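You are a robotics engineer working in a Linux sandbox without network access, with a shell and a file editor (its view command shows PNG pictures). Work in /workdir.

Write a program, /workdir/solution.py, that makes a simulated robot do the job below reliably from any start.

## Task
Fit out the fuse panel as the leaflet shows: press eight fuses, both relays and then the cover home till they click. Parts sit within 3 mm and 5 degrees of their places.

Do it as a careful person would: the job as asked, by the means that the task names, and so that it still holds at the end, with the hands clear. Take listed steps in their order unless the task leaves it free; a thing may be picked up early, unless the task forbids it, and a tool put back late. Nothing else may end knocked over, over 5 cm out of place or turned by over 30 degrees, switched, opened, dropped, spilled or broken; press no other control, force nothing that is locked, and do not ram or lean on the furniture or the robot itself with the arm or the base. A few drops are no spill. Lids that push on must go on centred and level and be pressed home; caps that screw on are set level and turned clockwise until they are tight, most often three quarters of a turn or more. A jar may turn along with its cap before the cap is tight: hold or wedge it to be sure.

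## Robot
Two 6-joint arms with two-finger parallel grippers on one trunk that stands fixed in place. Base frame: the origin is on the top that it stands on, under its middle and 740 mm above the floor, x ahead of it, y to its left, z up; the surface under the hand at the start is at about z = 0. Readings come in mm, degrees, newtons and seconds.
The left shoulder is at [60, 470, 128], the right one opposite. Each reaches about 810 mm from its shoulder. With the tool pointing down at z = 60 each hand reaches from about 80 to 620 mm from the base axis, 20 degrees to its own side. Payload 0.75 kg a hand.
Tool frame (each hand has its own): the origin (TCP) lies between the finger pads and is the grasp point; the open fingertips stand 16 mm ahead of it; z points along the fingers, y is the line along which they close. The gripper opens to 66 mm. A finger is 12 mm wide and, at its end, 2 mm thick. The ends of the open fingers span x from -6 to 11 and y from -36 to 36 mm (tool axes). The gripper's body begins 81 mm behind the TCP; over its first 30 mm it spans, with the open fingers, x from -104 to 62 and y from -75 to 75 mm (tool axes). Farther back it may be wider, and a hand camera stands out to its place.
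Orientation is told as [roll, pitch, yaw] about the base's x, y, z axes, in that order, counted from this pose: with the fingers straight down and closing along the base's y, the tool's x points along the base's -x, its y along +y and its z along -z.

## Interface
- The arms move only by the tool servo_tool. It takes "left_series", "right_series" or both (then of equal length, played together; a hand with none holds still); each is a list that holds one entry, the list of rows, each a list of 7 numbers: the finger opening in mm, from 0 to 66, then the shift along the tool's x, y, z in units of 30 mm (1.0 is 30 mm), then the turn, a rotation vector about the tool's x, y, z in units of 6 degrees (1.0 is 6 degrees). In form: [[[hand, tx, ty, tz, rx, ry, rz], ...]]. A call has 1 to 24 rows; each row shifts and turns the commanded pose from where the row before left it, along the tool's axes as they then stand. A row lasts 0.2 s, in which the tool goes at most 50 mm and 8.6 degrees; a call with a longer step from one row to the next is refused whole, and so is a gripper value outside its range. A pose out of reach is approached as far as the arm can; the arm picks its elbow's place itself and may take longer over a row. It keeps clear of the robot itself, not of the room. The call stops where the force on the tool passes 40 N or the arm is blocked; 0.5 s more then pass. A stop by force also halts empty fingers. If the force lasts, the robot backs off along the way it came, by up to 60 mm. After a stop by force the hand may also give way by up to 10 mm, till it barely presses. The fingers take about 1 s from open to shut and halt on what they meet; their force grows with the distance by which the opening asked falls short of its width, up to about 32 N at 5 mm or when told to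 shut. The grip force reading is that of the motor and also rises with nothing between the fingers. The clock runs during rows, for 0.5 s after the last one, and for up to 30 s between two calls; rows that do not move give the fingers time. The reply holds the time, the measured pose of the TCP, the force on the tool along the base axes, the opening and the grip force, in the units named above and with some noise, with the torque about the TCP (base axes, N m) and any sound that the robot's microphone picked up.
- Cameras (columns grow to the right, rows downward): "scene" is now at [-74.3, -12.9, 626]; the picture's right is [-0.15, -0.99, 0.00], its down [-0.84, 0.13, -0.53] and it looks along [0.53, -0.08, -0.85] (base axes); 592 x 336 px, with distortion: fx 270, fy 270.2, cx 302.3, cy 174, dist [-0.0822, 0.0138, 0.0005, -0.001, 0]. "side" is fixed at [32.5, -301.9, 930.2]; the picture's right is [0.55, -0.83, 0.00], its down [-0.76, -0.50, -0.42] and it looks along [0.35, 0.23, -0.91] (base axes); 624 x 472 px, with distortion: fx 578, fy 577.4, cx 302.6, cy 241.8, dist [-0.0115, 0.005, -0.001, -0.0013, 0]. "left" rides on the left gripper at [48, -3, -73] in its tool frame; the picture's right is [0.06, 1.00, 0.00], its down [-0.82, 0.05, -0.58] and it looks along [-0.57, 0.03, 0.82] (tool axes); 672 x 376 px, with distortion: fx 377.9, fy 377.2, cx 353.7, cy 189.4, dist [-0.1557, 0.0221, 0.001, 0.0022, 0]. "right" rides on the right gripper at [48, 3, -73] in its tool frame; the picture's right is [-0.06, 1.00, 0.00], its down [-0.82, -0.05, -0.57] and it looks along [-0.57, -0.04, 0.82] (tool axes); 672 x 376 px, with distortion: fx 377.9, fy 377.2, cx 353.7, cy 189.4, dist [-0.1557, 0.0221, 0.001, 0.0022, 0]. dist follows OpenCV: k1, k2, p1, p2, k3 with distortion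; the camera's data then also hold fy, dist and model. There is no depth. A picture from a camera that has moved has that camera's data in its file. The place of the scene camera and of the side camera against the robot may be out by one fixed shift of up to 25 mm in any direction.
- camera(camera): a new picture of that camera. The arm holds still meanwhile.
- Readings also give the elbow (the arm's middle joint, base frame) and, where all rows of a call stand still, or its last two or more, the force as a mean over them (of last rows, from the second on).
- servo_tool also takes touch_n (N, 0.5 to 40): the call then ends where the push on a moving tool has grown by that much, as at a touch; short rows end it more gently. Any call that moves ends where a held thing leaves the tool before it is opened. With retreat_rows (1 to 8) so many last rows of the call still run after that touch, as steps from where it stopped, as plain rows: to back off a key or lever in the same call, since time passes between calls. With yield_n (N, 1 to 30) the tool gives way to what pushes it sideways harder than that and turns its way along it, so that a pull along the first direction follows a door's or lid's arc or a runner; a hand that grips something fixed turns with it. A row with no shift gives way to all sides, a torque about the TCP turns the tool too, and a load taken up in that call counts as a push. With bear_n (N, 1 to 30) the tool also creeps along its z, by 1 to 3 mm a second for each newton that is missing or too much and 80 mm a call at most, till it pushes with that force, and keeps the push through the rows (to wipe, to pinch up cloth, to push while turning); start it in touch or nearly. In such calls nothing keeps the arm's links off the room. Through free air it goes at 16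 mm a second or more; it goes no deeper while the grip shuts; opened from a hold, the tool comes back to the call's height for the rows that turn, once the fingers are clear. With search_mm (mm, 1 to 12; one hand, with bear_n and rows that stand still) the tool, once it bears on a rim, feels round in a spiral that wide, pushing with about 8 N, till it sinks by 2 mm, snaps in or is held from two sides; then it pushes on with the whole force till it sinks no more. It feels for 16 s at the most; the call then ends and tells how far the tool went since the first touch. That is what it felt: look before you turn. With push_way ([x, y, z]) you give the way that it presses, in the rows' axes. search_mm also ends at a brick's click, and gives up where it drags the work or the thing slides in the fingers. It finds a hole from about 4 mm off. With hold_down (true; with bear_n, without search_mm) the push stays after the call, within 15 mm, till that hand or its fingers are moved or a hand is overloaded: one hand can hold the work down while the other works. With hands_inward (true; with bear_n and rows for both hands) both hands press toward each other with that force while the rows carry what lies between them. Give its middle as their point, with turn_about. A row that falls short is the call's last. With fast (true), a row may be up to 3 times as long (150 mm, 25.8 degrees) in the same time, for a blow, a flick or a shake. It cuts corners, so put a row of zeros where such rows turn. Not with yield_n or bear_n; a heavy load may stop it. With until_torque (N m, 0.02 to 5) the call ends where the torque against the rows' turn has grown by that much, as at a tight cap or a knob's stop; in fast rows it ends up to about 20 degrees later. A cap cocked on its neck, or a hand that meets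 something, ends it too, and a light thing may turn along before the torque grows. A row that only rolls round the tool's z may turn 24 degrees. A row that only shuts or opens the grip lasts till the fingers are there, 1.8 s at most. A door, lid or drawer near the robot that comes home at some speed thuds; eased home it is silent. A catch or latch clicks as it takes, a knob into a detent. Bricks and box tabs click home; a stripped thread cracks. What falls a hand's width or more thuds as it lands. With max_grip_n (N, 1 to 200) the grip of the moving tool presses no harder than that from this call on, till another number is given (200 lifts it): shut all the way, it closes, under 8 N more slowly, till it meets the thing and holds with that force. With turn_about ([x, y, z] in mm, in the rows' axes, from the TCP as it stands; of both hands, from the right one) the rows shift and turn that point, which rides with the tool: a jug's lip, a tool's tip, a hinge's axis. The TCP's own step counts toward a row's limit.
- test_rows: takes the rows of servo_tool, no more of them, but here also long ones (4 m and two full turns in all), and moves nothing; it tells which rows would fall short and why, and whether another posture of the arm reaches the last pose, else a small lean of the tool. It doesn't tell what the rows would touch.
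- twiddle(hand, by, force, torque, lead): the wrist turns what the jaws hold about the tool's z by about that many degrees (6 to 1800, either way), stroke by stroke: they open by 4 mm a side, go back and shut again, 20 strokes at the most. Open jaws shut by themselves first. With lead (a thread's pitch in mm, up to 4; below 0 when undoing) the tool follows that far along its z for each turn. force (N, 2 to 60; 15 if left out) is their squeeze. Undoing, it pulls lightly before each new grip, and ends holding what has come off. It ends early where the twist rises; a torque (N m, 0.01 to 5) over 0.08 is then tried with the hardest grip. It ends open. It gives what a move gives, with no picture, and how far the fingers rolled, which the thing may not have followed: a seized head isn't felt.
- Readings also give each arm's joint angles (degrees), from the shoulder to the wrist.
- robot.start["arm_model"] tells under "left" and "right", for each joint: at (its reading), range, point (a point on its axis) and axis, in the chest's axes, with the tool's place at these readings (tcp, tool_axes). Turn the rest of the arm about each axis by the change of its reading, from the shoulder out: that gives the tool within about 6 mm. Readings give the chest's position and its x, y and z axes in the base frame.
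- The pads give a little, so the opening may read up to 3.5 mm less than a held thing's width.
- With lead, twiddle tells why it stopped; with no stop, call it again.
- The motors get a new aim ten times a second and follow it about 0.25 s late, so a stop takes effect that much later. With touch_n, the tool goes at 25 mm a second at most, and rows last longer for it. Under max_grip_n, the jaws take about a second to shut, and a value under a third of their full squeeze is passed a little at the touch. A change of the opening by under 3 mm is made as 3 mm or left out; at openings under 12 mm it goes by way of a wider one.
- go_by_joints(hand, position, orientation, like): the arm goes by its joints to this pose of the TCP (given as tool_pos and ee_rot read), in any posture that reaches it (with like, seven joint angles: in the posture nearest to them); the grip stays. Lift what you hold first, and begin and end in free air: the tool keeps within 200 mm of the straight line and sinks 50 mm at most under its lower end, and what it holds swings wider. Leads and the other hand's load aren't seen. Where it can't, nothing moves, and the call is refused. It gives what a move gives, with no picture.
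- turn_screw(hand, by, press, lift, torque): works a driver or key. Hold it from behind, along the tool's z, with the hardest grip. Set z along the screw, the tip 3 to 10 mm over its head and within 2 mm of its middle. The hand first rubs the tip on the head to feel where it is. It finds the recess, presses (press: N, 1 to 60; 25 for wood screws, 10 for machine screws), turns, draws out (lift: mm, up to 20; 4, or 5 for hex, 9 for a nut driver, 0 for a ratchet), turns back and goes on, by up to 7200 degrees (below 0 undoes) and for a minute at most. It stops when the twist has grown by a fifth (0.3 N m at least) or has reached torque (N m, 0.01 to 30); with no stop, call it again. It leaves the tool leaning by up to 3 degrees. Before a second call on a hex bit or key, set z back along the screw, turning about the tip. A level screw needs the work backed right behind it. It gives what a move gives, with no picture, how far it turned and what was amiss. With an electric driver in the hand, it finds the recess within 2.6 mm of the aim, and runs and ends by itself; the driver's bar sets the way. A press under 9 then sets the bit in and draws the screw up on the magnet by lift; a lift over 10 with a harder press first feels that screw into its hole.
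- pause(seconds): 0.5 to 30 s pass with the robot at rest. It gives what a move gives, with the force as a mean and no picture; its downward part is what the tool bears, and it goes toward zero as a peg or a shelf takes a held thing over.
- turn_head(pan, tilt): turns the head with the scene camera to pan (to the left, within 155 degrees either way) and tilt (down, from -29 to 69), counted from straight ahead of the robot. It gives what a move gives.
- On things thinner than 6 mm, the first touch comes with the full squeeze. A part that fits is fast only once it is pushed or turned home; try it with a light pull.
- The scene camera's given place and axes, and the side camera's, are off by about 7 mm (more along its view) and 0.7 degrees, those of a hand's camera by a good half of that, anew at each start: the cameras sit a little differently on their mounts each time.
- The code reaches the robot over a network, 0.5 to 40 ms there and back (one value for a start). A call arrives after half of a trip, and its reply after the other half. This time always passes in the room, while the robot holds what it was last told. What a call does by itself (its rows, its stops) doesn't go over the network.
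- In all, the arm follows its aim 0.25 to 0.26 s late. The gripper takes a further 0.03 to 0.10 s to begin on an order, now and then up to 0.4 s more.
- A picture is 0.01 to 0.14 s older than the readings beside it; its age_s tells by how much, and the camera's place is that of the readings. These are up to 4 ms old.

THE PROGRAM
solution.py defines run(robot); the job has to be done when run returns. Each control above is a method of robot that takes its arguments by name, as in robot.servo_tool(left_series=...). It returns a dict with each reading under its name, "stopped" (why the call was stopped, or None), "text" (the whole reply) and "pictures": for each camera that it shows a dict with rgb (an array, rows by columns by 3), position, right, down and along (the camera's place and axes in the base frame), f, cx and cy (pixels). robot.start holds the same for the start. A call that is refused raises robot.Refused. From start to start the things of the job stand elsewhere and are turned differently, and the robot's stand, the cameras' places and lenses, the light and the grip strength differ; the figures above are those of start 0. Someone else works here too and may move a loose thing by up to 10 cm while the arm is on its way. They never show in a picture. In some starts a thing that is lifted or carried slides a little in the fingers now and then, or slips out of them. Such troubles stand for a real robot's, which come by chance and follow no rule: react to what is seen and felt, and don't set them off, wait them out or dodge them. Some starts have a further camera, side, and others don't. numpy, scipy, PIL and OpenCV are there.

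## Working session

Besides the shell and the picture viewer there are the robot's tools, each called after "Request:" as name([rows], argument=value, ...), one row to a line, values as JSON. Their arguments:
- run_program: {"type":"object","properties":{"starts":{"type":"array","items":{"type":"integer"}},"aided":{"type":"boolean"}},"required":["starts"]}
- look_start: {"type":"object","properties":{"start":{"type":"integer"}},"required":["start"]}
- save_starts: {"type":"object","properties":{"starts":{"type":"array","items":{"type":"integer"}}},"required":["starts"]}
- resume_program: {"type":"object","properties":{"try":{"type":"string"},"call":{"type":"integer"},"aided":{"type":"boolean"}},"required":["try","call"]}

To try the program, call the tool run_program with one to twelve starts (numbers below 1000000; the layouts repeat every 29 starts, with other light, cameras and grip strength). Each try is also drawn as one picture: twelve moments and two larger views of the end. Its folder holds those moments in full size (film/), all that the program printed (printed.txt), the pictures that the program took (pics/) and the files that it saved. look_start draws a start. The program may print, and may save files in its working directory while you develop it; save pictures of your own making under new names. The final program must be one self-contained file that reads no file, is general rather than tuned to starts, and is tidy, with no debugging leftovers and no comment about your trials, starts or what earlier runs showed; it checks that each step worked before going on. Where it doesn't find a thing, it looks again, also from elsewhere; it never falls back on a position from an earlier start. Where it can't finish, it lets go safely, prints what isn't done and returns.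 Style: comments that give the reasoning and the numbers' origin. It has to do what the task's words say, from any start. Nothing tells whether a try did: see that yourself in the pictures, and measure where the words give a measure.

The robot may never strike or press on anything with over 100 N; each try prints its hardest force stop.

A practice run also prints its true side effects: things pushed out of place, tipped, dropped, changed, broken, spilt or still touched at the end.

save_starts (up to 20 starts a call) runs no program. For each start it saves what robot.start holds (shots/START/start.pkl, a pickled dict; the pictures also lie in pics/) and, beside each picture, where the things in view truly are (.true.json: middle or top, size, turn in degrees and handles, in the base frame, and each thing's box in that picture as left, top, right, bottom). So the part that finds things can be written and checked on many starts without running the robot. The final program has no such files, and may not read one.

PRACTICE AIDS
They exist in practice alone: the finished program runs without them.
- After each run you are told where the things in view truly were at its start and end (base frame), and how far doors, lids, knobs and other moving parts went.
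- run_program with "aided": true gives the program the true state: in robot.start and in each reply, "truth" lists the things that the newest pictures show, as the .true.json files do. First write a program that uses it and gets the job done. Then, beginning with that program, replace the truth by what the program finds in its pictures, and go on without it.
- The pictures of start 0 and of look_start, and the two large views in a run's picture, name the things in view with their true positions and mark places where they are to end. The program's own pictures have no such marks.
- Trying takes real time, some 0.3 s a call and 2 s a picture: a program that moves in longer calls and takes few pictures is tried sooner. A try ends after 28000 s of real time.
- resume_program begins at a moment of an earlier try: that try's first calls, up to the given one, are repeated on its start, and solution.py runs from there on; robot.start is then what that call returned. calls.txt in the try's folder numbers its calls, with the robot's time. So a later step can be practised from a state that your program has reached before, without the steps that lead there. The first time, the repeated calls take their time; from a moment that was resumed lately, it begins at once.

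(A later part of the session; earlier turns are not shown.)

Request:
run_program(starts=[141,142,143,144,145,146,147,148,149,150,151,152], aided=true)

```text
start 141: the program ran to its end; ended at 1145 s after 884 calls; force stops 0; side effects: none; picture: runs/044_start141/film.png
truly, at the start (base frame, mm): red blade fuse middle [284.0, -415.0, 3.0], turned -6.0 degrees; blue blade fuse middle [281.0, -251.0, 3.0], turned -173.0 degrees; orange blade fuse middle [470.0, 28.0, 3.0], turned 178.0 degrees; green blade fuse middle [229.0, -183.0, 3.0], turned 49.0 degrees; brown blade fuse middle [464.0, -265.0, 3.0], turned -73.0 degrees; yellow blade fuse middle [371.0, -270.0, 3.0], turned -129.0 degrees; red blade fuse middle [419.0, -455.0, 3.0], turned 133.0 degrees; blue blade fuse middle [478.0, -338.0, 3.0], turned 53.0 degrees; relay middle [541.0, -412.0, 8.0], turned -39.0 degrees; relay middle [202.0, -125.0, 8.0], turned -19.0 degrees; clear panel cover middle [251.0, 73.0, 28.0], turned 5.0 degrees; food mill bowl middle [377.0, 515.0, 66.0], turned -90.0 degrees; purple blade fuse middle [301.0, -303.0, 18.0], turned -93.0 degrees; fuse holder middle [320.0, -325.0, 9.0], turned -93.0 degrees; white blade fuse middle [227.0, -342.0, 18.0], turned -93.0 degrees; leaflet middle [629.0, 490.0, 133.0], turned -90.0 degrees
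truly, at the end (base frame, mm): red blade fuse middle [338.0, -104.0, 40.0], turned 90.0 degrees; blue blade fuse middle [338.0, -137.0, 40.0], turned 90.0 degrees; orange blade fuse middle [385.0, -104.0, 40.0], turned 90.0 degrees; green blade fuse middle [385.0, -137.0, 41.0], turned 90.0 degrees; brown blade fuse middle [338.0, -38.0, 40.0], turned 90.0 degrees; yellow blade fuse middle [338.0, -71.0, 41.0], turned 90.0 degrees; red blade fuse middle [385.0, -38.0, 41.0], turned 90.0 degrees; blue blade fuse middle [385.0, -71.0, 41.0], turned 90.0 degrees; relay middle [385.0, -178.0, 46.0], turned 90.0 degrees; relay middle [338.0, -178.0, 46.0], turned 90.0 degrees; clear panel cover middle [355.0, -110.0, 58.0], turned -90.0 degrees; food mill bowl middle [377.0, 515.0, 66.0], turned -90.0 degrees; small pumpkin roll middle [265.0, -570.0, 37.0], turned -90.0 degrees; white blade fuse middle [226.0, -342.0, 18.0], turned -93.0 degrees; sugared slate board middle [265.0, -570.0, 4.0], turned -90.0 degrees; purple blade fuse middle [301.0, -304.0, 18.0], turned -93.0 degrees
Setback: the fingers shut on nothing
VERDICT ok [1. 1.]

start 142: the program ran to its end; ended at 1284 s after 972 calls; force stops 0; side effects: none; picture: runs/044_start142/film.png
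truly, at the start (base frame, mm): red blade fuse middle [200.0, -111.0, 3.0], turned 162.0 degrees; blue blade fuse middle [465.0, -80.0, 3.0], turned -54.0 degrees; orange blade fuse middle [119.0, -166.0, 3.0], turned 87.0 degrees; green blade fuse middle [486.0, -133.0, 3.0], turned 139.0 degrees; brown blade fuse middle [453.0, -341.0, 3.0], turned 101.0 degrees; yellow blade fuse middle [254.0, -107.0, 3.0], turned -127.0 degrees; red blade fuse middle [458.0, 24.0, 3.0], turned 126.0 degrees; blue blade fuse middle [161.0, -102.0, 3.0], turned 76.0 degrees; relay middle [444.0, 120.0, 8.0], turned 39.0 degrees; relay middle [241.0, -48.0, 8.0], turned 23.0 degrees; clear panel cover middle [277.0, 127.0, 28.0], turned -161.0 degrees; purple blade fuse middle [335.0, -239.0, 18.0], turned -90.0 degrees; fuse holder middle [355.0, -260.0, 9.0], turned -90.0 degrees; white blade fuse middle [263.0, -281.0, 18.0], turned -90.0 degrees; brass crank nut middle [410.0, 290.0, 16.0], turned -90.0 degrees; mill paddle middle [325.0, 325.0, 62.0], turned -90.0 degrees
truly, at the end (base frame, mm): red blade fuse middle [338.0, -54.0, 41.0], turned 90.0 degrees; blue blade fuse middle [385.0, -21.0, 40.0], turned 90.0 degrees; orange blade fuse middle [385.0, -54.0, 40.0], turned 90.0 degrees; green blade fuse middle [385.0, -87.0, 41.0], turned 90.0 degrees; brown blade fuse middle [338.0, 12.0, 41.0], turned 90.0 degrees; yellow blade fuse middle [338.0, -21.0, 41.0], turned 90.0 degrees; red blade fuse middle [385.0, 12.0, 40.0], turned 90.0 degrees; blue blade fuse middle [338.0, -87.0, 40.0], turned 90.0 degrees; relay middle [338.0, -128.0, 46.0], turned 90.0 degrees; relay middle [385.0, -128.0, 46.0], turned 90.0 degrees; clear panel cover middle [355.0, -60.0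, 58.0], turned -90.0 degrees; food mill bowl middle [377.0, 565.0, 66.0], turned -90.0 degrees; small pumpkin roll middle [265.0, -520.0, 37.0], turned -90.0 degrees; sugared slate board middle [265.0, -520.0, 4.0], turned -90.0 degrees; mill paddle middle [325.0, 325.0, 62.0], turned -90.0 degrees; bearing sleeve middle [410.0, 360.0, 32.0], turned -90.0 degrees
Setback: the part has slid in the fingers
VERDICT ok [1. 2.]

start 143: the program ran to its end; ended at 1210 s after 886 calls; force stops 0; side effects: none; picture: runs/044_start143/film.png
truly, at the start (base frame, mm): red blade fuse middle [133.0, -285.0, 3.0], turned 41.0 degrees; blue blade fuse middle [212.0, -203.0, 3.0], turned 121.0 degrees; orange blade fuse middle [496.0, -33.0, 3.0], turned -40.0 degrees; green blade fuse middle [409.0, -431.0, 3.0], turned 105.0 degrees; brown blade fuse middle [504.0, -313.0, 3.0], turned 163.0 degrees; yellow blade fuse middle [274.0, -228.0, 8.0], turned -51.0 degrees; red blade fuse middle [484.0, -143.0, 3.0], turned 105.0 degrees; blue blade fuse middle [468.0, -202.0, 3.0], turned -139.0 degrees; relay middle [394.0, 68.0, 8.0], turned 31.0 degrees; relay middle [522.0, -423.0, 8.0], turned 89.0 degrees; clear panel cover middle [253.0, 104.0, 28.0], turned -10.0 degrees; purple blade fuse middle [330.0, -315.0, 18.0], turned -107.0 degrees; white blade fuse middle [249.0, -333.0, 18.0], turned -107.0 degrees; fuse holder middle [343.0, -341.0, 9.0], turned -107.0 degrees; mill paddle middle [325.0, 275.0, 62.0], turned -90.0 degrees; brass crank nut middle [410.0, 240.0, 16.0], turned -90.0 degrees
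truly, at the end (base frame, mm): red blade fuse middle [338.0, -104.0, 40.0], turned 90.0 degrees; blue blade fuse middle [338.0, -137.0, 40.0], turned 90.0 degrees; orange blade fuse middle [385.0, -104.0, 40.0], turned 90.0 degrees; green blade fuse middle [385.0, -137.0, 40.0], turned 90.0 degrees; brown blade fuse middle [338.0, -38.0, 41.0], turned 90.0 degrees; yellow blade fuse middle [338.0, -71.0, 40.0], turned 90.0 degrees; red blade fuse middle [385.0, -38.0, 40.0], turned 90.0 degrees; blue blade fuse middle [385.0, -71.0, 41.0], turned 90.0 degrees; relay middle [385.0, -178.0, 47.0], turned 90.0 degrees; relay middle [338.0, -178.0, 46.0], turned 90.0 degrees; clear panel cover middle [355.0, -110.0, 58.0], turned 90.0 degrees; food mill bowl middle [377.0, 515.0, 66.0], turned -90.0 degrees; small pumpkin roll middle [265.0, -570.0, 37.0], turned -90.0 degrees; white blade fuse middle [249.0, -333.0, 18.0], turned -107.0 degrees; sugared slate board middle [265.0, -570.0, 4.0], turned -90.0 degrees; purple blade fuse middle [330.0, -315.0, 18.0], turned -107.0 degrees
VERDICT ok [1. 2.]

start 144: the program ran to its end; ended at 1201 s after 891 calls; force stops 0; side effects: none; picture: runs/044_start144/film.png
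truly, at the start (base frame, mm): red blade fuse middle [475.0, -50.0, 3.0], turned 19.0 degrees; blue blade fuse middle [200.0, -322.0, 3.0], turned -43.0 degrees; orange blade fuse middle [477.0, 41.0, 3.0], turned -98.0 degrees; green blade fuse middle [245.0, -115.0, 3.0], turned -36.0 degrees; brown blade fuse middle [167.0, -16.0, 3.0], turned -129.0 degrees; yellow blade fuse middle [436.0, -198.0, 3.0], turned -107.0 degrees; red blade fuse middle [256.0, 3.0, 3.0], turned -62.0 degrees; blue blade fuse middle [351.0, -366.0, 3.0], turned -7.0 degrees; relay middle [482.0, -148.0, 8.0], turned 36.0 degrees; relay middle [370.0, -195.0, 8.0], turned -110.0 degrees; clear panel cover middle [177.0, 120.0, 28.0], turned 8.0 degrees; purple blade fuse middle [335.0, -239.0, 18.0], turned -90.0 degrees; fuse holder middle [355.0, -260.0, 9.0], turned -90.0 degrees; white blade fuse middle [263.0, -281.0, 18.0], turned -90.0 degrees; mill paddle middle [325.0, 325.0, 62.0], turned -90.0 degrees; brass crank nut middle [410.0, 290.0, 16.0], turned -90.0 degrees
truly, at the end (base frame, mm): red blade fuse middle [385.0, 12.0, 40.0], turned 90.0 degrees; blue blade fuse middle [385.0, -21.0, 40.0], turned 90.0 degrees; orange blade fuse middle [385.0, -54.0, 40.0], turned 90.0 degrees; green blade fuse middle [385.0, -87.0, 40.0], turned 90.0 degrees; brown blade fuse middle [338.0, 12.0, 41.0], turned 90.0 degrees; yellow blade fuse middle [338.0, -21.0, 40.0], turned 90.0 degrees; red blade fuse middle [338.0, -54.0, 41.0], turned 90.0 degrees; blue blade fuse middle [338.0, -87.0, 41.0], turned 90.0 degrees; relay middle [385.0, -128.0, 46.0], turned 90.0 degrees; relay middle [338.0, -128.0, 46.0], turned 90.0 degrees; clear panel cover middle [355.0, -60.0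, 58.0], turned 90.0 degrees; food mill bowl middle [377.0, 565.0, 66.0], turned -90.0 degrees; small pumpkin roll middle [265.0, -520.0, 37.0], turned -90.0 degrees; sugared slate board middle [265.0, -520.0, 4.0], turned -90.0 degrees; mill paddle middle [325.0, 325.0, 62.0], turned -90.0 degrees; bearing sleeve middle [410.0, 360.0, 32.0], turned -90.0 degrees
VERDICT ok [1. 1.]

start 145: the program ran to its end; ended at 1204 s after 925 calls; force stops 0; side effects: none; picture: runs/044_start145/film.png
truly, at the start (base frame, mm): red blade fuse middle [502.0, -231.0, 3.0], turned 7.0 degrees; blue blade fuse middle [508.0, -133.0, 3.0], turned -170.0 degrees; orange blade fuse middle [227.0, -77.0, 3.0], turned -130.0 degrees; green blade fuse middle [230.0, -282.0, 3.0], turned -165.0 degrees; brown blade fuse middle [500.0, -178.0, 3.0], turned 31.0 degrees; yellow blade fuse middle [459.0, -3.0, 3.0], turned 70.0 degrees; red blade fuse middle [422.0, -291.0, 3.0], turned -20.0 degrees; blue blade fuse middle [167.0, -112.0, 3.0], turned 20.0 degrees; relay middle [383.0, -322.0, 8.0], turned -3.0 degrees; relay middle [283.0, -143.0, 12.0], turned -1.0 degrees; clear panel cover middle [281.0, 196.0, 28.0], turned -156.0 degrees; purple blade fuse middle [335.0, -189.0, 18.0], turned -90.0 degrees; fuse holder middle [355.0, -210.0, 9.0], turned -90.0 degrees; white blade fuse middle [263.0, -231.0, 18.0], turned -90.0 degrees; leaflet middle [629.0, -10.0, 133.0], turned -90.0 degrees; small pumpkin roll middle [265.0, -470.0, 37.0], turned -90.0 degrees
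truly, at the end (base frame, mm): red blade fuse middle [385.0, 62.0, 41.0], turned 90.0 degrees; blue blade fuse middle [338.0, -37.0, 40.0], turned 90.0 degrees; orange blade fuse middle [385.0, -4.0, 40.0], turned 90.0 degrees; green blade fuse middle [385.0, -37.0, 40.0], turned -90.0 degrees; brown blade fuse middle [338.0, 62.0, 40.0], turned 90.0 degrees; yellow blade fuse middle [338.0, 29.0, 40.0], turned 90.0 degrees; red blade fuse middle [338.0, -4.0, 40.0], turned 90.0 degrees; blue blade fuse middle [385.0, 29.0, 40.0], turned 90.0 degrees; relay middle [385.0, -78.0, 46.0], turned 90.0 degrees; relay middle [338.0, -78.0, 46.0], turned 90.0 degrees; clear panel cover middle [355.0, -10.0, 58.0], turned -89.0 degrees; small pumpkin roll middle [265.0, -470.0, 37.0], turned -90.0 degrees; mill paddle middle [325.0, 375.0, 62.0], turned -90.0 degrees; food mill bowl middle [377.0, 615.0, 66.0], turned -90.0 degrees; sugared slate board middle [265.0, -470.0, 4.0], turned -90.0 degrees; bearing sleeve middle [410.0, 410.0, 32.0], turned -90.0 degrees
Setback: stopped in row 24 (right hand): the held thing left the tool; the commanded pose is now the measured one
Setback: the part has slid in the fingers
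VERDICT ok [1. 1.]

start 146: the program ran to its end; ended at 1373 s after 1019 calls; force stops 0; side effects: none; picture: runs/044_start146/film.png
truly, at the start (base frame, mm): red blade fuse middle [407.0, -395.0, 3.0], turned 58.0 degrees; blue blade fuse middle [498.0, -79.0, 3.0], turned -133.0 degrees; orange blade fuse middle [444.0, -169.0, 3.0], turned -116.0 degrees; green blade fuse middle [509.0, -330.0, 3.0], turned -66.0 degrees; brown blade fuse middle [501.0, -174.0, 3.0], turned 89.0 degrees; yellow blade fuse middle [133.0, -301.0, 3.0], turned -174.0 degrees; red blade fuse middle [226.0, -72.0, 3.0], turned 28.0 degrees; blue blade fuse middle [457.0, -44.0, 3.0], turned -95.0 degrees; relay middle [232.0, 20.0, 8.0], turned -175.0 degrees; relay middle [237.0, -146.0, 8.0], turned -163.0 degrees; clear panel cover middle [331.0, 172.0, 28.0], turned 176.0 degrees; purple blade fuse middle [335.0, -239.0, 18.0], turned -90.0 degrees; fuse holder middle [355.0, -260.0, 9.0], turned -90.0 degrees; white blade fuse middle [263.0, -281.0, 18.0], turned -90.0 degrees; brass crank nut middle [410.0, 290.0, 16.0], turned -90.0 degrees; mill paddle middle [325.0, 325.0, 62.0], turned -90.0 degrees
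truly, at the end (base frame, mm): red blade fuse middle [385.0, 12.0, 40.0], turned 90.0 degrees; blue blade fuse middle [385.0, -21.0, 41.0], turned 90.0 degrees; orange blade fuse middle [385.0, -54.0, 40.0], turned 90.0 degrees; green blade fuse middle [385.0, -87.0, 40.0], turned 90.0 degrees; brown blade fuse middle [338.0, 12.0, 41.0], turned 90.0 degrees; yellow blade fuse middle [338.0, -21.0, 40.0], turned 90.0 degrees; red blade fuse middle [338.0, -54.0, 41.0], turned 90.0 degrees; blue blade fuse middle [338.0, -87.0, 41.0], turned 90.0 degrees; relay middle [338.0, -128.0, 46.0], turned 90.0 degrees; relay middle [385.0, -128.0, 47.0], turned 90.0 degrees; clear panel cover middle [355.0, -60.0, 58.0], turned 90.0 degrees; food mill bowl middle [377.0, 566.0, 66.0], turned -90.0 degrees; small pumpkin roll middle [265.0, -520.0, 37.0], turned -90.0 degrees; sugared slate board middle [265.0, -520.0, 4.0], turned -90.0 degrees; mill paddle middle [325.0, 325.0, 62.0], turned -90.0 degrees; bearing sleeve middle [410.0, 360.0, 32.0], turned -90.0 degrees
Setback: the fingers landed on something
Setback: the part is not where it was left
Setback: the part is no longer there
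VERDICT ok [1. 1.]

start 147: the program ran to its end; ended at 1040 s after 803 calls; force stops 0; side effects: none; picture: runs/044_start147/film.png
truly, at the start (base frame, mm): red blade fuse middle [453.0, -386.0, 3.0], turned -159.0 degrees; blue blade fuse middle [179.0, -230.0, 3.0], turned 2.0 degrees; orange blade fuse middle [481.0, -15.0, 3.0], turned -98.0 degrees; green blade fuse middle [505.0, -215.0, 3.0], turned -141.0 degrees; brown blade fuse middle [406.0, -385.0, 3.0], turned 39.0 degrees; yellow blade fuse middle [235.0, -49.0, 3.0], turned -126.0 degrees; red blade fuse middle [182.0, -114.0, 3.0], turned 172.0 degrees; blue blade fuse middle [490.0, -165.0, 3.0], turned -169.0 degrees; relay middle [480.0, -109.0, 8.0], turned -129.0 degrees; relay middle [124.0, -68.0, 8.0], turned 63.0 degrees; clear panel cover middle [277.0, 150.0, 28.0], turned -1.0 degrees; white blade fuse middle [263.0, -281.0, 18.0], turned -90.0 degrees; brass crank nut middle [410.0, 290.0, 16.0], turned -90.0 degrees; leaflet middle [629.0, -60.0, 133.0], turned -90.0 degrees; purple blade fuse middle [335.0, -239.0, 18.0], turned -90.0 degrees; fuse holder middle [355.0, -260.0, 9.0], turned -90.0 degrees
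truly, at the end (base frame, mm): red blade fuse middle [338.0, -54.0, 40.0], turned 90.0 degrees; blue blade fuse middle [385.0, -21.0, 40.0], turned 90.0 degrees; orange blade fuse middle [385.0, -54.0, 40.0], turned 90.0 degrees; green blade fuse middle [385.0, -87.0, 41.0], turned 90.0 degrees; brown blade fuse middle [338.0, 12.0, 40.0], turned 90.0 degrees; yellow blade fuse middle [338.0, -21.0, 40.0], turned 90.0 degrees; red blade fuse middle [385.0, 12.0, 41.0], turned 90.0 degrees; blue blade fuse middle [338.0, -87.0, 40.0], turned 90.0 degrees; relay middle [338.0, -128.0, 46.0], turned 90.0 degrees; relay middle [385.0, -128.0, 46.0], turned 90.0 degrees; clear panel cover middle [355.0, -60.0, 58.0], turned -89.0 degrees; small pumpkin roll middle [265.0, -520.0, 37.0], turned -90.0 degrees; food mill bowl middle [377.0, 565.0, 66.0], turned -90.0 degrees; sugared slate board middle [265.0, -520.0, 4.0], turned -90.0 degrees; mill paddle middle [325.0, 325.0, 62.0], turned -90.0 degrees; bearing sleeve middle [410.0, 360.0, 32.0], turned -90.0 degrees
VERDICT ok [1. 2.]

start 148: the program ran to its end; ended at 2553 s after 1898 calls; force stops 0; side effects: none; picture: runs/044_start148/film.png
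truly, at the start (base frame, mm): red blade fuse middle [498.0, -288.0, 3.0], turned -120.0 degrees; blue blade fuse middle [186.0, 55.0, 3.0], turned -33.0 degrees; orange blade fuse middle [486.0, 6.0, 3.0], turned -47.0 degrees; green blade fuse middle [404.0, -321.0, 3.0], turned -149.0 degrees; brown blade fuse middle [193.0, -114.0, 3.0], turned -5.0 degrees; yellow blade fuse middle [438.0, -18.0, 3.0], turned 85.0 degrees; red blade fuse middle [253.0, -136.0, 3.0], turned 139.0 degrees; blue blade fuse middle [182.0, -258.0, 3.0], turned -46.0 degrees; relay middle [446.0, -311.0, 8.0], turned 177.0 degrees; relay middle [500.0, -81.0, 8.0], turned -98.0 degrees; clear panel cover middle [364.0, 185.0, 28.0], turned 175.0 degrees; purple blade fuse middle [335.0, -189.0, 18.0], turned -90.0 degrees; white blade fuse middle [263.0, -231.0, 18.0], turned -90.0 degrees; fuse holder middle [355.0, -210.0, 9.0], turned -90.0 degrees; leaflet middle [629.0, -10.0, 133.0], turned -90.0 degrees; small pumpkin roll middle [265.0, -470.0, 37.0], turned -90.0 degrees
truly, at the end (base frame, mm): red blade fuse middle [338.0, -4.0, 41.0], turned 90.0 degrees; blue blade fuse middle [338.0, -37.0, 40.0], turned 90.0 degrees; orange blade fuse middle [385.0, -4.0, 40.0], turned 90.0 degrees; green blade fuse middle [385.0, -37.0, 41.0], turned 90.0 degrees; brown blade fuse middle [338.0, 62.0, 42.0], turned 90.0 degrees; yellow blade fuse middle [338.0, 29.0, 40.0], turned 90.0 degrees; red blade fuse middle [385.0, 62.0, 40.0], turned 90.0 degrees; blue blade fuse middle [385.0, 29.0, 40.0], turned 90.0 degrees; relay middle [385.0, -78.0, 47.0], turned 90.0 degrees; relay middle [338.0, -78.0, 47.0], turned 90.0 degrees; clear panel cover middle [355.0, -10.0, 58.0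], turned 90.0 degrees; small pumpkin roll middle [265.0, -470.0, 37.0], turned -90.0 degrees; mill paddle middle [325.0, 375.0, 62.0], turned -90.0 degrees; food mill bowl middle [377.0, 615.0, 66.0], turned -90.0 degrees; sugared slate board middle [265.0, -470.0, 4.0], turned -90.0 degrees; bearing sleeve middle [410.0, 410.0, 32.0], turned -90.0 degrees
Setback: the fingers landed on something
Setback: the part does not go into its socket
Setback: the part is not where it was left
Setback: the part has slid in the fingers
Setback: the fingers landed on something
Setback: the fingers landed on something
Setback: stopped in row 16 (right hand): the held thing left the tool; the commanded pose is now the measured one
Setback: the part does not go into its socket
Setback: the part is not where it was left
Setback: the fingers landed on something
Setback: the fingers landed on something
Setback: the fingers landed on something
Setback: the fingers landed on something
Setback: the fingers landed on something
Setback: the fingers landed on something
Setback: the fingers landed on something
Setback: the fingers landed on something
Setback: the fingers landed on something
Setback: the fingers landed on something
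Setback: the fingers landed on something
VERDICT ok [2. 1.]

start 149: the program ran to its end; ended at 1100 s after 841 calls; force stops 0; side effects: none; picture: runs/044_start149/film.png
truly, at the start (base frame, mm): red blade fuse middle [258.0, -356.0, 3.0], turned -161.0 degrees; blue blade fuse middle [497.0, -209.0, 3.0], turned 55.0 degrees; orange blade fuse middle [477.0, -150.0, 3.0], turned -79.0 degrees; green blade fuse middle [460.0, -341.0, 3.0], turned 38.0 degrees; brown blade fuse middle [223.0, -223.0, 3.0], turned -126.0 degrees; yellow blade fuse middle [197.0, -306.0, 3.0], turned -119.0 degrees; red blade fuse middle [490.0, -94.0, 3.0], turned 167.0 degrees; blue blade fuse middle [203.0, -40.0, 3.0], turned 1.0 degrees; relay middle [155.0, -30.0, 8.0], turned -162.0 degrees; relay middle [141.0, -293.0, 8.0], turned 39.0 degrees; clear panel cover middle [260.0, 138.0, 28.0], turned -7.0 degrees; small pumpkin roll middle [265.0, -520.0, 37.0], turned -90.0 degrees; fuse holder middle [355.0, -260.0, 9.0], turned -90.0 degrees; purple blade fuse middle [335.0, -239.0, 18.0], turned -90.0 degrees; white blade fuse middle [263.0, -281.0, 18.0], turned -90.0 degrees; sugared slate board middle [265.0, -520.0, 4.0], turned -90.0 degrees
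truly, at the end (base frame, mm): red blade fuse middle [338.0, -54.0, 40.0], turned 90.0 degrees; blue blade fuse middle [338.0, -87.0, 40.0], turned 90.0 degrees; orange blade fuse middle [385.0, -54.0, 40.0], turned 90.0 degrees; green blade fuse middle [385.0, -87.0, 40.0], turned 90.0 degrees; brown blade fuse middle [338.0, 12.0, 40.0], turned 90.0 degrees; yellow blade fuse middle [338.0, -21.0, 41.0], turned 90.0 degrees; red blade fuse middle [385.0, 12.0, 40.0], turned 90.0 degrees; blue blade fuse middle [385.0, -21.0, 40.0], turned 90.0 degrees; relay middle [338.0, -128.0, 46.0], turned 90.0 degrees; relay middle [385.0, -128.0, 47.0], turned 90.0 degrees; clear panel cover middle [355.0, -60.0, 58.0], turned -90.0 degrees; food mill bowl middle [377.0, 565.0, 66.0], turned -90.0 degrees; small pumpkin roll middle [265.0, -520.0, 37.0], turned -90.0 degrees; sugared slate board middle [265.0, -520.0, 4.0], turned -90.0 degrees; mill paddle middle [325.0, 325.0, 62.0], turned -90.0 degrees; bearing sleeve middle [410.0, 360.0, 32.0], turned -90.0 degrees
VERDICT ok [1. 1.]

start 150: the program ran to its end; ended at 1188 s after 922 calls; force stops 0; side effects: none; picture: runs/044_start150/film.png
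truly, at the start (base frame, mm): red blade fuse middle [438.0, -338.0, 3.0], turned -128.0 degrees; blue blade fuse middle [479.0, -86.0, 3.0], turned -62.0 degrees; orange blade fuse middle [247.0, -102.0, 3.0], turned -10.0 degrees; green blade fuse middle [112.0, -129.0, 3.0], turned -57.0 degrees; brown blade fuse middle [139.0, -88.0, 3.0], turned -16.0 degrees; yellow blade fuse middle [456.0, -195.0, 3.0], turned -14.0 degrees; red blade fuse middle [197.0, -324.0, 3.0], turned -147.0 degrees; blue blade fuse middle [108.0, -269.0, 3.0], turned 107.0 degrees; relay middle [487.0, -347.0, 8.0], turned 38.0 degrees; relay middle [217.0, -148.0, 8.0], turned -91.0 degrees; clear panel cover middle [362.0, 141.0, 28.0], turned -6.0 degrees; small pumpkin roll middle [265.0, -520.0, 37.0], turned -90.0 degrees; sugared slate board middle [265.0, -520.0, 4.0], turned -90.0 degrees; purple blade fuse middle [335.0, -239.0, 18.0], turned -90.0 degrees; white blade fuse middle [263.0, -281.0, 18.0], turned -90.0 degrees; fuse holder middle [355.0, -260.0, 9.0], turned -90.0 degrees
truly, at the end (base frame, mm): red blade fuse middle [385.0, 12.0, 40.0], turned 90.0 degrees; blue blade fuse middle [338.0, -87.0, 40.0], turned 90.0 degrees; orange blade fuse middle [385.0, -54.0, 40.0], turned 90.0 degrees; green blade fuse middle [385.0, -87.0, 41.0], turned 90.0 degrees; brown blade fuse middle [338.0, 12.0, 41.0], turned 90.0 degrees; yellow blade fuse middle [338.0, -21.0, 40.0], turned 90.0 degrees; red blade fuse middle [338.0, -54.0, 41.0], turned 90.0 degrees; blue blade fuse middle [385.0, -21.0, 40.0], turned 90.0 degrees; relay middle [385.0, -128.0, 47.0], turned 90.0 degrees; relay middle [338.0, -128.0, 46.0], turned 90.0 degrees; clear panel cover middle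 [355.0, -60.0, 58.0], turned -90.0 degrees; food mill bowl middle [377.0, 565.0, 66.0], turned -90.0 degrees; small pumpkin roll middle [265.0, -520.0, 37.0], turned -90.0 degrees; sugared slate board middle [265.0, -520.0, 4.0], turned -90.0 degrees; mill paddle middle [325.0, 325.0, 62.0], turned -90.0 degrees; bearing sleeve middle [410.0, 360.0, 32.0], turned -90.0 degrees
Setback: the part has slid in the fingers
Setback: the part has slid in the fingers
VERDICT ok [1. 1.]

start 151: the program ran to its end; ended at 1622 s after 1171 calls; force stops 4, the hardest at 40 N; side effects: none; picture: runs/044_start151/film.png
truly, at the start (base frame, mm): red blade fuse middle [460.0, -105.0, 3.0], turned 139.0 degrees; blue blade fuse middle [350.0, -305.0, 3.0], turned -170.0 degrees; orange blade fuse middle [433.0, -301.0, 3.0], turned -18.0 degrees; green blade fuse middle [389.0, -322.0, 3.0], turned -24.0 degrees; brown blade fuse middle [199.0, -189.0, 3.0], turned 135.0 degrees; yellow blade fuse middle [511.0, -230.0, 3.0], turned 105.0 degrees; red blade fuse middle [231.0, 32.0, 3.0], turned 83.0 degrees; blue blade fuse middle [451.0, 14.0, 3.0], turned 2.0 degrees; relay middle [549.0, -335.0, 8.0], turned -127.0 degrees; relay middle [169.0, -66.0, 8.0], turned 101.0 degrees; clear panel cover middle [375.0, 190.0, 28.0], turned -6.0 degrees; white blade fuse middle [263.0, -231.0, 18.0], turned -90.0 degrees; leaflet middle [628.0, 15.0, 133.0], turned -92.0 degrees; purple blade fuse middle [335.0, -189.0, 18.0], turned -90.0 degrees; fuse holder middle [355.0, -210.0, 9.0], turned -90.0 degrees; brass crank nut middle [410.0, 340.0, 16.0], turned -90.0 degrees
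truly, at the end (base frame, mm): red blade fuse middle [385.0, 62.0, 40.0], turned 90.0 degrees; blue blade fuse middle [338.0, -37.0, 40.0], turned 90.0 degrees; orange blade fuse middle [385.0, -4.0, 40.0], turned 90.0 degrees; green blade fuse middle [385.0, -37.0, 41.0], turned 90.0 degrees; brown blade fuse middle [338.0, 62.0, 40.0], turned 90.0 degrees; yellow blade fuse middle [338.0, 29.0, 40.0], turned 90.0 degrees; red blade fuse middle [338.0, -4.0, 40.0], turned 90.0 degrees; blue blade fuse middle [385.0, 29.0, 41.0], turned 90.0 degrees; relay middle [385.0, -78.0, 46.0], turned 90.0 degrees; relay middle [338.0, -78.0, 46.0], turned 90.0 degrees; clear panel cover middle [355.0, -10.0, 58.0], turned -90.0 degrees; small pumpkin roll middle [265.0, -470.0, 37.0], turned -90.0 degrees; mill paddle middle [325.0, 375.0, 62.0], turned -90.0 degrees; food mill bowl middle [377.0, 615.0, 66.0], turned -90.0 degrees; sugared slate board middle [265.0, -470.0, 4.0], turned -90.0 degrees; bearing sleeve middle [410.0, 410.0, 32.0], turned -90.0 degrees
Setback: stopped in row 11 (left hand): the force on the tool passed its limit at 40 N (the readings are from after the stop); the commanded pose is now the measured one
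Setback: stopped in row 10 (left hand): the force on the tool passed its limit at 40 N (the readings are from after the stop); the commanded pose is now the measured one
Setback: stopped in row 5 (left hand): the force on the tool passed its limit at 40 N (the readings are from after the stop); the commanded pose is now the measured one
Setback: stopped in row 6 (left hand): the force on the tool passed its limit at 40 N (the readings are from after the stop); the commanded pose is now the measured one
Setback: the part has slid in the fingers
Setback: the part is no longer there
Setback: the part is no longer there
Setback: the part is no longer there
Setback: the part is no longer there
Setback: the part is no longer there
VERDICT ok [1. 2.]

start 152: the program ran to its end; ended at 1421 s after 1059 calls; force stops 0; side effects: none; picture: runs/044_start152/film.png
truly, at the start (base frame, mm): red blade fuse middle [463.0, -244.0, 3.0], turned -133.0 degrees; blue blade fuse middle [271.0, 8.0, 3.0], turned -105.0 degrees; orange blade fuse middle [650.0, -319.0, 3.0], turned -42.0 degrees; green blade fuse middle [190.0, -141.0, 3.0], turned 44.0 degrees; brown blade fuse middle [235.0, -91.0, 3.0], turned 59.0 degrees; yellow blade fuse middle [439.0, -438.0, 3.0], turned 97.0 degrees; red blade fuse middle [233.0, -165.0, 3.0], turned 60.0 degrees; blue blade fuse middle [289.0, -406.0, 3.0], turned -94.0 degrees; relay middle [441.0, 37.0, 8.0], turned 8.0 degrees; relay middle [379.0, -429.0, 8.0], turned -127.0 degrees; clear panel cover middle [304.0, 91.0, 28.0], turned -177.0 degrees; purple blade fuse middle [335.0, -289.0, 18.0], turned -90.0 degrees; white blade fuse middle [263.0, -331.0, 18.0], turned -90.0 degrees; fuse holder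 middle [355.0, -310.0, 9.0], turned -90.0 degrees; mill paddle middle [325.0, 275.0, 62.0], turned -90.0 degrees; brass crank nut middle [410.0, 240.0, 16.0], turned -90.0 degrees
truly, at the end (base frame, mm): red blade fuse middle [385.0, -38.0, 41.0], turned 90.0 degrees; blue blade fuse middle [338.0, -137.0, 40.0], turned 90.0 degrees; orange blade fuse middle [385.0, -104.0, 40.0], turned 90.0 degrees; green blade fuse middle [385.0, -137.0, 41.0], turned 90.0 degrees; brown blade fuse middle [338.0, -38.0, 41.0], turned 90.0 degrees; yellow blade fuse middle [338.0, -71.0, 40.0], turned 90.0 degrees; red blade fuse middle [338.0, -104.0, 41.0], turned 90.0 degrees; blue blade fuse middle [385.0, -71.0, 40.0], turned 90.0 degrees; relay middle [338.0, -178.0, 46.0], turned 90.0 degrees; relay middle [385.0, -178.0, 46.0], turned 90.0 degrees; clear panel cover middle [355.0, -110.0, 58.0], turned -90.0 degrees; food mill bowl middle [377.0, 515.0, 66.0], turned -90.0 degrees; small pumpkin roll middle [265.0, -570.0, 37.0], turned -90.0 degrees; sugared slate board middle [265.0, -570.0, 4.0], turned -90.0 degrees; white blade fuse middle [263.0, -331.0, 18.0], turned -90.0 degrees; mill paddle middle [325.0, 275.0, 62.0], turned -90.0 degrees
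Setback: the part has slid in the fingers
Setback: the part has slid in the fingers
Setback: the part has slid in the fingers
VERDICT ok [1. 1.]
```

```bash
cd /workdir && wc -l runs/044_start148/out.txt runs/044_start151/out.txt && grep -n -E "TIGHT|no free way|MISSED" runs/044_*/out.txt | cut -c1-200 | head -20; cat dg.py | head -30
```

```text
  1101 runs/044_start148/out.txt
   638 runs/044_start151/out.txt
  1739 total
runs/044_start143/out.txt:451:1053   MISSED 6.126607442825801 [array([ 0.1 , -0.84,  8.13])] [-0.25  0.25  0.  ]
runs/044_start148/out.txt:84:469   MISSED -1.4626899960985327 [] [0. 0. 0.]
runs/044_start148/out.txt:121:484   MISSED -1.2614973488606012 [] [0. 0. 0.]
runs/044_start148/out.txt:157:502   MISSED -1.4729944876033656 [] [0. 0. 0.]
runs/044_start148/out.txt:196:517   MISSED -1.4212010238144615 [] [0. 0. 0.]
runs/044_start148/out.txt:239:536   MISSED -0.5078777910959076 [] [0. 0. 0.]
runs/044_start148/out.txt:485:1125   MISSED -4.15538437471573 [] [0. 0. 0.]
runs/044_start148/out.txt:508:1134   MISSED -4.905352318179865 [] [0. 0. 0.]
runs/044_start148/out.txt:531:1143   MISSED -1.495882612720969 [] [0. 0. 0.]
runs/044_start148/out.txt:562:1159   MISSED -4.253302549308202 [] [0. 0. 0.]
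runs/044_start148/out.txt:587:1169   MISSED -4.644977002423296 [] [0. 0. 0.]
runs/044_start148/out.txt:923:2312   MISSED -2.302241748658325 [] [0. 0. 0.]
import sys,re,glob
def nums(s): return [float(x) for x in re.findall(r'-?\d+\.?\d*(?:e-?\d+)?',s)]
for run in sys.argv[1:]:
  for d in sorted(glob.glob('runs/%s*'%run)):
    print('==',d); cur=''
    def flush():
        global cur
        if cur: print(cur[:260]); cur=''
    last=None
    for l in open(d+'/out.txt'):
        t,_,r=l.strip().partition(' '); r=r.strip(); w=r.split(' ')[0]
        if last and w!=last[0] and w!='heard': cur+=last[1]; last=None
        if w=='fetch': cur+=' F%s%s'%(r.split(']')[1].split()[0][0],'' if 'lean 0' in r else '(l%s)'%r.split('lean ')[1].split()[0])
        elif w=='take': cur=t+' '+r.split()[1][:3]+cur+' T%s%s'%(r.split()[-2][0],r.split()[-1])
        elif w=='sunk': n=nums(r); cur+=' s%.1f/%.1f'%((n[0]**2+n[1]**2)**.5,n[2]) if (n[0]**2+n[1]**2)**.5>1.2 or abs(n[2])>1 else ''
        elif w=='grip' and 'None' not in r: n=nums(r); cur+=' g%+.1f,%+.1f'%(n[3]-n[0],n[5]-n[2])
        elif w=='head': n=nums(r); cur+=' h%.1f'%n[2]+('(%.2f)'%n[0] if n[0]<.6 else '')
        elif w=='fix': n=nums(r); cur+=' w%d:%.1f'%(n[0],(n[1]**2+n[2]**2)**.5)
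        elif w=='refit':
            n=nums(r.split(']')[-2]); s=max(nums(r.split('[')[1])); tag=r.split()[1]
            if tag!='up' and (s<0.6 or (tag in('ins','lift') and (abs(n[4])>3 or abs(n[0])>2.5 or abs(n[2])>2.5))): cur+=' !%s(%.2f %.1f %.1f p%.0f)'%(tag,s,n[0],n[2],n[4])
        elif w=='down' and len(nums(r))==7: n=nums(r); cur+='' if last else ' d[%.1f,%.1f]'%(n[1],n[2]); last=(w,'>[%.1f,%.1f]%.1f'%tuple(n[1:4]))
        elif w=='press': n=nums(r); last=(w,' p%d/%.0fN'%(n[0],n[6]))
        elif w=='heard': cur+='' if 'snap' in r or 'click' in r else ' HEARD:'+r[6:40]
        elif w=='RESULT': cur+=' OK' if 'poked' not in r and 'cover' not in r else ' '+r; flush()
        elif w in('SETBACK','STOPPED','MISSED','END','leaflet','DRAG','drag') and not (w=='leaflet' and 'None' not in r): 
            if w=='MISSED': cur+=' MISSED'
            else: flush(); print(t,r[:150])
    flush()
```

```bash
cd /workdir && cat src/o_handle.py
```

```text
# ---------------------------------------------------------------- handling a part

# How far a part may be from where it is expected: shifts and turns along the room's or the hand's axes.
LYING = vec(4, 4, 1.0, 0.5 * DEG, 0.5 * DEG, 5 * DEG)
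PINCHED = vec(2, 0.7, 2, 1.5 * DEG, 0.3 * DEG, 1.5 * DEG)


def refit(part, view, axes, doubt, reaches=(16, 12, 6, 3, 2)):
    """Correct a part's pose by its outline, with `doubt` along some axes; false if it does not fit."""
    frame = pose(axes, part.middle)
    local = inv(frame) @ part.pose
    sight = part.middle - view.pose[:3, 3]
    layers = [body_layer(part.name, view)]
    if part.shape is RELAY and sight @ part.pose[:3, 0] > 0.7 * norm(sight):
        layers.append(head_layer(part.name, view))
    layers = [(*layer, [apply(local, solid) for solid in solids]) for *layer, solids in layers]
    fits = []
    for way in (0 * X, X, -X, Y, -Y):  # edges are found from 4 mm off, and it may be farther than that
        fits.append(fit_outline(layers, frame, doubt, reaches, nudged(frame, np.r_[1.3 * way * doubt[:3], 0, 0, 0])))
        if np.mean(fits[-1][1]) > 0.75:
            break
    found, shares = max(fits, key=lambda fit: sum(fit[1]))
    dbg('  refit', TAG[0], np.round(shares, 2), difference(frame, found) / np.repeat((1, DEG), 3)); note(part=found @ local, name=part.name)  #D
    if max(shares) < 0.38:  # glare on a face can take half of the outline away
        return False
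    part.pose = found @ local
    return True


def come_down_on(arm, room, part, grip, gap, height, within):
    """Look once more from `height` over the part, then sink the open fingers round it."""
    room.tried.append(part.pose @ grip)
    travel(arm, room, shifted(part.pose @ grip, Z * height), gap)
    level, view = part.pose[2, 3], arm.look()
    blends_in = part.shape is RELAY and part.middle[2] > PLATE_TOP  # on the plate; there the model is good enough
    if not (blends_in or refit(part, view, np.eye(3), LYING)):
        raise room.lose(part, part.middle, "the part is no longer there")
    # Only a view from the side tells the height. The shadow under the part makes it seem a little lower.
    part.pose[2, 3] = level + 0.8 * (part.pose[2, 3] + 0.6 - level) * (view.pose[2, 2] > -0.5)
    arm.sink(part.pose @ grip, within)
    dbg('  sunk', arm.hand[:3, 3] - (part.pose @ grip)[:3, 3], arm.force)  #D
    if arm.hand[2, 3] > (part.pose @ grip)[2, 3] + 3:
        raise room.lose(part, part.middle, "the fingers landed on something")


def grasp(arm, thing, p, points, squeeze=FULL_GRIP):
    arm.squeeze = squeeze
    arm.rest(1, 0)
    dbg('  gap', arm.gap)  #D
    if arm.gap < 1.5:
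        raise arm.room.lose(thing, p[:3, 3], "the fingers shut on nothing")
    arm.held, arm.in_hand = thing, inv(arm.hand) @ p
    arm.load = apply(arm.in_hand, points)


def let_go(arm, gap, rise):
    arm.held, arm.load, arm.squeeze = None, np.zeros((0, 3)), FULL_GRIP
    arm.rest(1, gap)
    arm.rise(rise)


def look_again(arms, arm, room, part, point):
    """Measure how a part has come to lie, beginning with the view from where the hand is."""
    part.pose = shifted(part.pose, point - part.middle)
    found = examine(arms, room, part.name, point, room.top_under(point), arm.look())
    if found is None:
        raise room.lose(part, point, "the part is not where it was left")
    part.pose = found.pose


def lay_down(arms, arm, room, put, gap):
    part = arm.held
    travel(arm, room, shifted(put, Z * 12))
    arm.sink(put, 1.5)
    point = apply(arm.hand, arm.load.mean(0)) * vec(1, 1, 0) + Z * part.shape.half[2]
    let_go(arm, gap, 65)
    look_again(arms, arm, room, part, point)


def drag(arms, room, part, arm, hand, shift):
    """The pads grip better than the table does, so a part follows the tips that press on it."""
    park_others(arms, arm, room)
    TAG[0] = 'drag'  #D
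    come_down_on(arm, room, part, inv(part.pose) @ shifted(hand, -Z), 0, 45, 1.0)
    goal = arm.hand[:3, 3] + shift
    for _ in range(3):  # friction holds the soft arm back
        arm.shift((goal - arm.hand[:3, 3]) * vec(0.8, 0.8, 0), pace=4)
        dbg('  drag', arm.hand[:3, 3] - hand[:3, 3], arm.force)  #D
    moved = (arm.hand[:3, 3] - goal + shift) * vec(1, 1, 0)
    arm.shift(Z * 70)
    arm.rest(1, OPEN)
    look_again(arms, arm, room, part, part.middle + moved)


def fetch(arms, room, part, arm, hand, gap, put):
    """Pinch a part as it lies, and lay it where it can be taken properly."""
    park_others(arms, arm, room)
    TAG[0] = 'pick'  #D
    come_down_on(arm, room, part, inv(part.pose) @ hand, gap, 45, 1.0)
    square = np.abs(hand[:3, 1] @ part.pose[:3, :3]).max() > np.cos(8 * DEG)
    grasp(arm, part, part.pose, corners_of(part.shape.whole), FULL_GRIP if square else LIGHT_GRIP)
    TAG[0] = 'put'  #D
    lay_down(arms, arm, room, put, gap)


def take(arm, room, part, grip):
    """Take a lying part by the sides of its head, and measure how it sits in the fingers."""
    TAG[0] = 'take'  #D
    come_down_on(arm, room, part, grip, part.shape.take_gap, 22, 0.6)
    lying = inv(arm.hand) @ part.pose
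    grasp(arm, part, part.pose, corners_of(part.shape.whole))
    if abs(arm.gap - 2 * part.shape.half[1] + 1) > 2:
        raise Setback("the part lies askew in the fingers")
    # The fingers have centred the part and turned it square.
    squared = pose(grip[:3, :3].T, lying[:3, 3] * vec(1, 0, 1))
    arm.shift(Z * 50)
    TAG[0] = 'lift'  #D
    part.pose = arm.hand @ squared
    if not refit(part, arm.look(), arm.hand[:3, :3], PINCHED, (12, 8, 4, 2)):
        raise Setback("the part does not sit in the fingers as it should")
    arm.in_hand = inv(arm.hand) @ part.pose
    dbg('  grip', grip[:3, 3], inv(arm.in_hand)[:3, 3])  #D


def sight_head(name, view, p, reach):
    """How much of a standing part's head shows near that pose, and the shift to it along the pose's axes."""
    reaches = (16, 10, 6, 3, 2) if name == "relay" else (10, 6, 3, 2)  # the taller part may be farther off
    found, (share,) = fit_outline([head_layer(name, view)], p, vec(0.1, reach, 2, DEG, DEG, DEG), reaches)
    dbg('  head', round(share, 2), difference(p, found)[1:3]); note(part=found, name=name)  #D
    return share, difference(p, found)[:3]


def shows_seated(name, view, seat):
    """Whether a part stands in that seat. One that has toppled there shares under 0.6 of the outline."""
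    share, off = sight_head(name, view, shifted(seat, Z), 1.5)
    return share > 0.7 and abs(off[2]) < 1.5


def check_grip(arm, view):
    """Allow for a small slide of the upright part in the fingers; after a large one it is taken anew."""
    name, held = arm.held.name, view.pose @ arm.tips @ arm.in_hand
    share, off = sight_head(name, view, held, 0.75)
    if share < 0.45 or abs(off[2]) > 0.9:
        raise Setback("the part has slid in the fingers")
    face = apply(held, grid((-8, 8), (-1.5, 1.5), 0.5, 0)[..., (2, 0, 1)] + off)
    if name != "relay" and colour_of(face, [view]) not in (name, "brown"):  # in the hand's shade red may pass for brown
        raise Setback("the fuse in the fingers has another colour")
    # It swings about the middle of the pads, some 15 mm over its head. Less than 0.2 mm is mostly noise.
    swing = rot(-Y * off[2] ** 3 / (off[2] ** 2 + 0.2 ** 2) / 15)
    arm.in_hand = arm.in_hand @ pose(swing, swing @ X * 15 - X * 15)


def fix_by_words(arm):
    """Take a picture over the panel and let its words put the last touch to the arm's model."""
    view = arm.look()
    before = view.pose
    agree = fit_camera(view, (1.5, 0.4 * DEG), (False, False))
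    if agree < 2:
        view.pose = before
        agree = fit_camera(view, (4, 0.5 * DEG), (True, True, False, False))
    dbg('  fix', agree, difference(before @ arm.tips, view.pose @ arm.tips) / np.repeat((1, DEG), 3)); note(fitted=view.pose)  #D
    if agree < 2:
        view.pose = before
    arm.trim = view.pose @ inv(before) @ arm.trim
    return view


def press(arm, point, most, clicks, ledge=np.inf):
    """Push straight down at a point, 3 N harder each time, till more clicks than that are heard; then ease off.

    A hand that stalls over the height `ledge` is not pushed on: the part would topple.
    """
    start, spring, heights = arm.aim, arm.yielding(-Z, point), [arm.hand[2, 3]] * 2
    for force in range(3, most + 1, 3):
        if arm.clicks > clicks:
            break
        arm.play([start + spring * force])
        dbg('  press', force, arm.hand[:3, 3], arm.force, arm.gap)  #D
        heights.append(arm.hand[2, 3])
        stalled = arm.force[2] > 15 and heights[-1] > max(ledge, heights[-3] - 0.6) and force > 3
        if stalled or norm(arm.force) > 33:  # the robot stops by itself at 40 N
            break
    arm.relax()
    return arm.clicks > clicks


def seat_held(arm, seat, entry, point, most, ledge=np.inf):
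    """Steer what is held down into its seat, which it enters `entry` higher, and press.

    Returns whether it clicked, and where it was as against the seat when it first met something.
    """
    clicks, goal, lag, met = arm.clicks, seat @ inv(arm.in_hand), 0.0, None
    for _ in range(12):
        height = arm.hand[2, 3] - goal[2, 3] - 2
        arm.steer(shifted(goal, Z * height))
        off = (arm.hand @ arm.in_hand)[:3, 3] - seat[:3, 3]
        lag = max(lag + off[2] - height, 0) * (off[2] < entry)  # higher up only the joints' friction holds it back
        met = off if met is None or lag < 1 else met
        dbg('  down', round(height, 1), off[:2], round(off[2], 1), arm.force)  #D
        if lag > 4.5 or off[2] < 1 or arm.force[2] > 15 or arm.clicks > clicks:
            break
    return press(arm, point, most, clicks, goal[2, 3] + ledge), met


def likeliest_slot(misses):
    """Where to aim next, from the places at which the pins have landed beside their slot.

    The slot catches them from 1.3 mm off. They are least sure along x, as the part may swing that way.
    """
    places = grid((-3, 3), (-3, 3), 0.25, 0)
    odds = np.exp(-0.5 * norm(places / vec(0.9, 0.5, 1)) ** 2)
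    for miss in misses:
        odds *= 1.03 - np.exp(-(norm(places - miss * vec(1, 1, 0)) / 1.3) ** 4)
    return places.reshape(-1, 3)[cv2.GaussianBlur(odds, (0, 0), 3).argmax()]


def insert(arm, room, part, seat):
    """Stand the held part in its socket, press it till it clicks and let go. Returns a view of it there."""
    entry = PLATE_TOP + part.shape.whole[0, 1] - part.shape.seated  # this high over its seat the pins meet the plate
    TAG[0] = 'ins'  #D
    # Over the far row the fingers hide most of the words, so the first look is from between the rows.
    lookout = shifted(seat @ inv(arm.in_hand), vec(min(-seat[0, 3], 0), 0, entry + 14))
    travel(arm, room, shifted(lookout, Z * 8))
    arm.sink(lookout, 1.5)
    fix_by_words(arm)
    misses, measured = [], arm.in_hand
    for _ in range(5):
        aimed = shifted(seat, likeliest_slot(misses))
        arm.sink(shifted(aimed @ inv(arm.in_hand), Z * (entry + 4)))
        arm.in_hand = measured
        check_grip(arm, fix_by_words(arm))
        # Pins that are in their slots have sunk to 4.6 mm over the seat by 15 N.
        clicked, met = seat_held(arm, aimed, entry, seat[:3, 3], 24, ledge=4.8)
        if clicked:
            let_go(arm, part.shape.leave_gap, 40)
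            part.pose, part.home = seat, True
            TAG[0] = 'up'  #D
            view = fix_by_words(arm)
            arm.trim = np.eye(4)
            return view
        # One that gets lower has the right aim; its body has caught on the rim of the socket's shallow pocket.
        if (arm.hand @ arm.in_hand)[2, 3] > seat[2, 3] + 4:
            misses.append(met + aimed[:3, 3] - seat[:3, 3])
        dbg('  MISSED', (arm.hand @ arm.in_hand)[2, 3] - seat[2, 3], misses, likeliest_slot(misses)); arm.look()  #D
        arm.rise(20)
    raise Setback("the part does not go into its socket")


def look_at_plate(arms, room, point, distance):
    view = close_look(arms, room, point, distance)
    if view is None:
        raise Setback("the camera does not get over the panel")
    fit_camera(view, (4, DEG), (True, True, False, False))
    note(fitted=view.pose)  #D
    return view


def poke(arms, room, part):
    """Press a part that stands in its socket home with the shut fingertips."""
    top = part.pose[:3, 3]
    TAG[0] = 'poke'  #D
    for lean, yaw, arm in product(vec(0, 12, 24) * DEG, vec(90, -90) * DEG, arms):
        hand = pose(pointing_down(yaw, lean), top + Z * (4 + TIP_HALF * np.sin(lean)))  # the tips' edge along its head
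        if room.allows(arm, hand, 0, part):
            park_others(arms, arm, room)
            travel(arm, room, shifted(hand, Z * 20), 0)
            arm.sink(shifted(hand, Z * 8))
            fix_by_words(arm)
            clicks = arm.clicks
            arm.sink(shifted(hand, -Z * 3))
            part.home |= press(arm, top, 27, clicks)
            arm.rise(45)
            arm.trim = np.eye(4)
            break
    if not part.home:
        raise room.lose(part, top, "the part does not click")


def check_seated(arms, room, part, view):
    """See that a part which has clicked stands square in its socket. Pressing on its head rights it.

    Only a relay has the play to lean by 5 degrees, and its head is then 2.4 mm off.
    """
    for again in range(4):
        view = look_at_plate(arms, room, part.pose[:3, 3], 175) if again else view
        share, off = sight_head(part.name, view, shifted(part.pose, Z), 1.5)
        if share > 0.6 and norm(off) < 1.7:
            return
        if again and share < 0.45:
            raise room.lose(part, part.middle, "the part is no longer in its socket")
        if again:
            dbg('LEANS', part.name, off)  #D
            poke(arms, room, part)
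    print(f"The {part.name} at {part.pose[0, 3]:.0f}, {part.pose[1, 3]:.0f} mm may lean in its socket")
```

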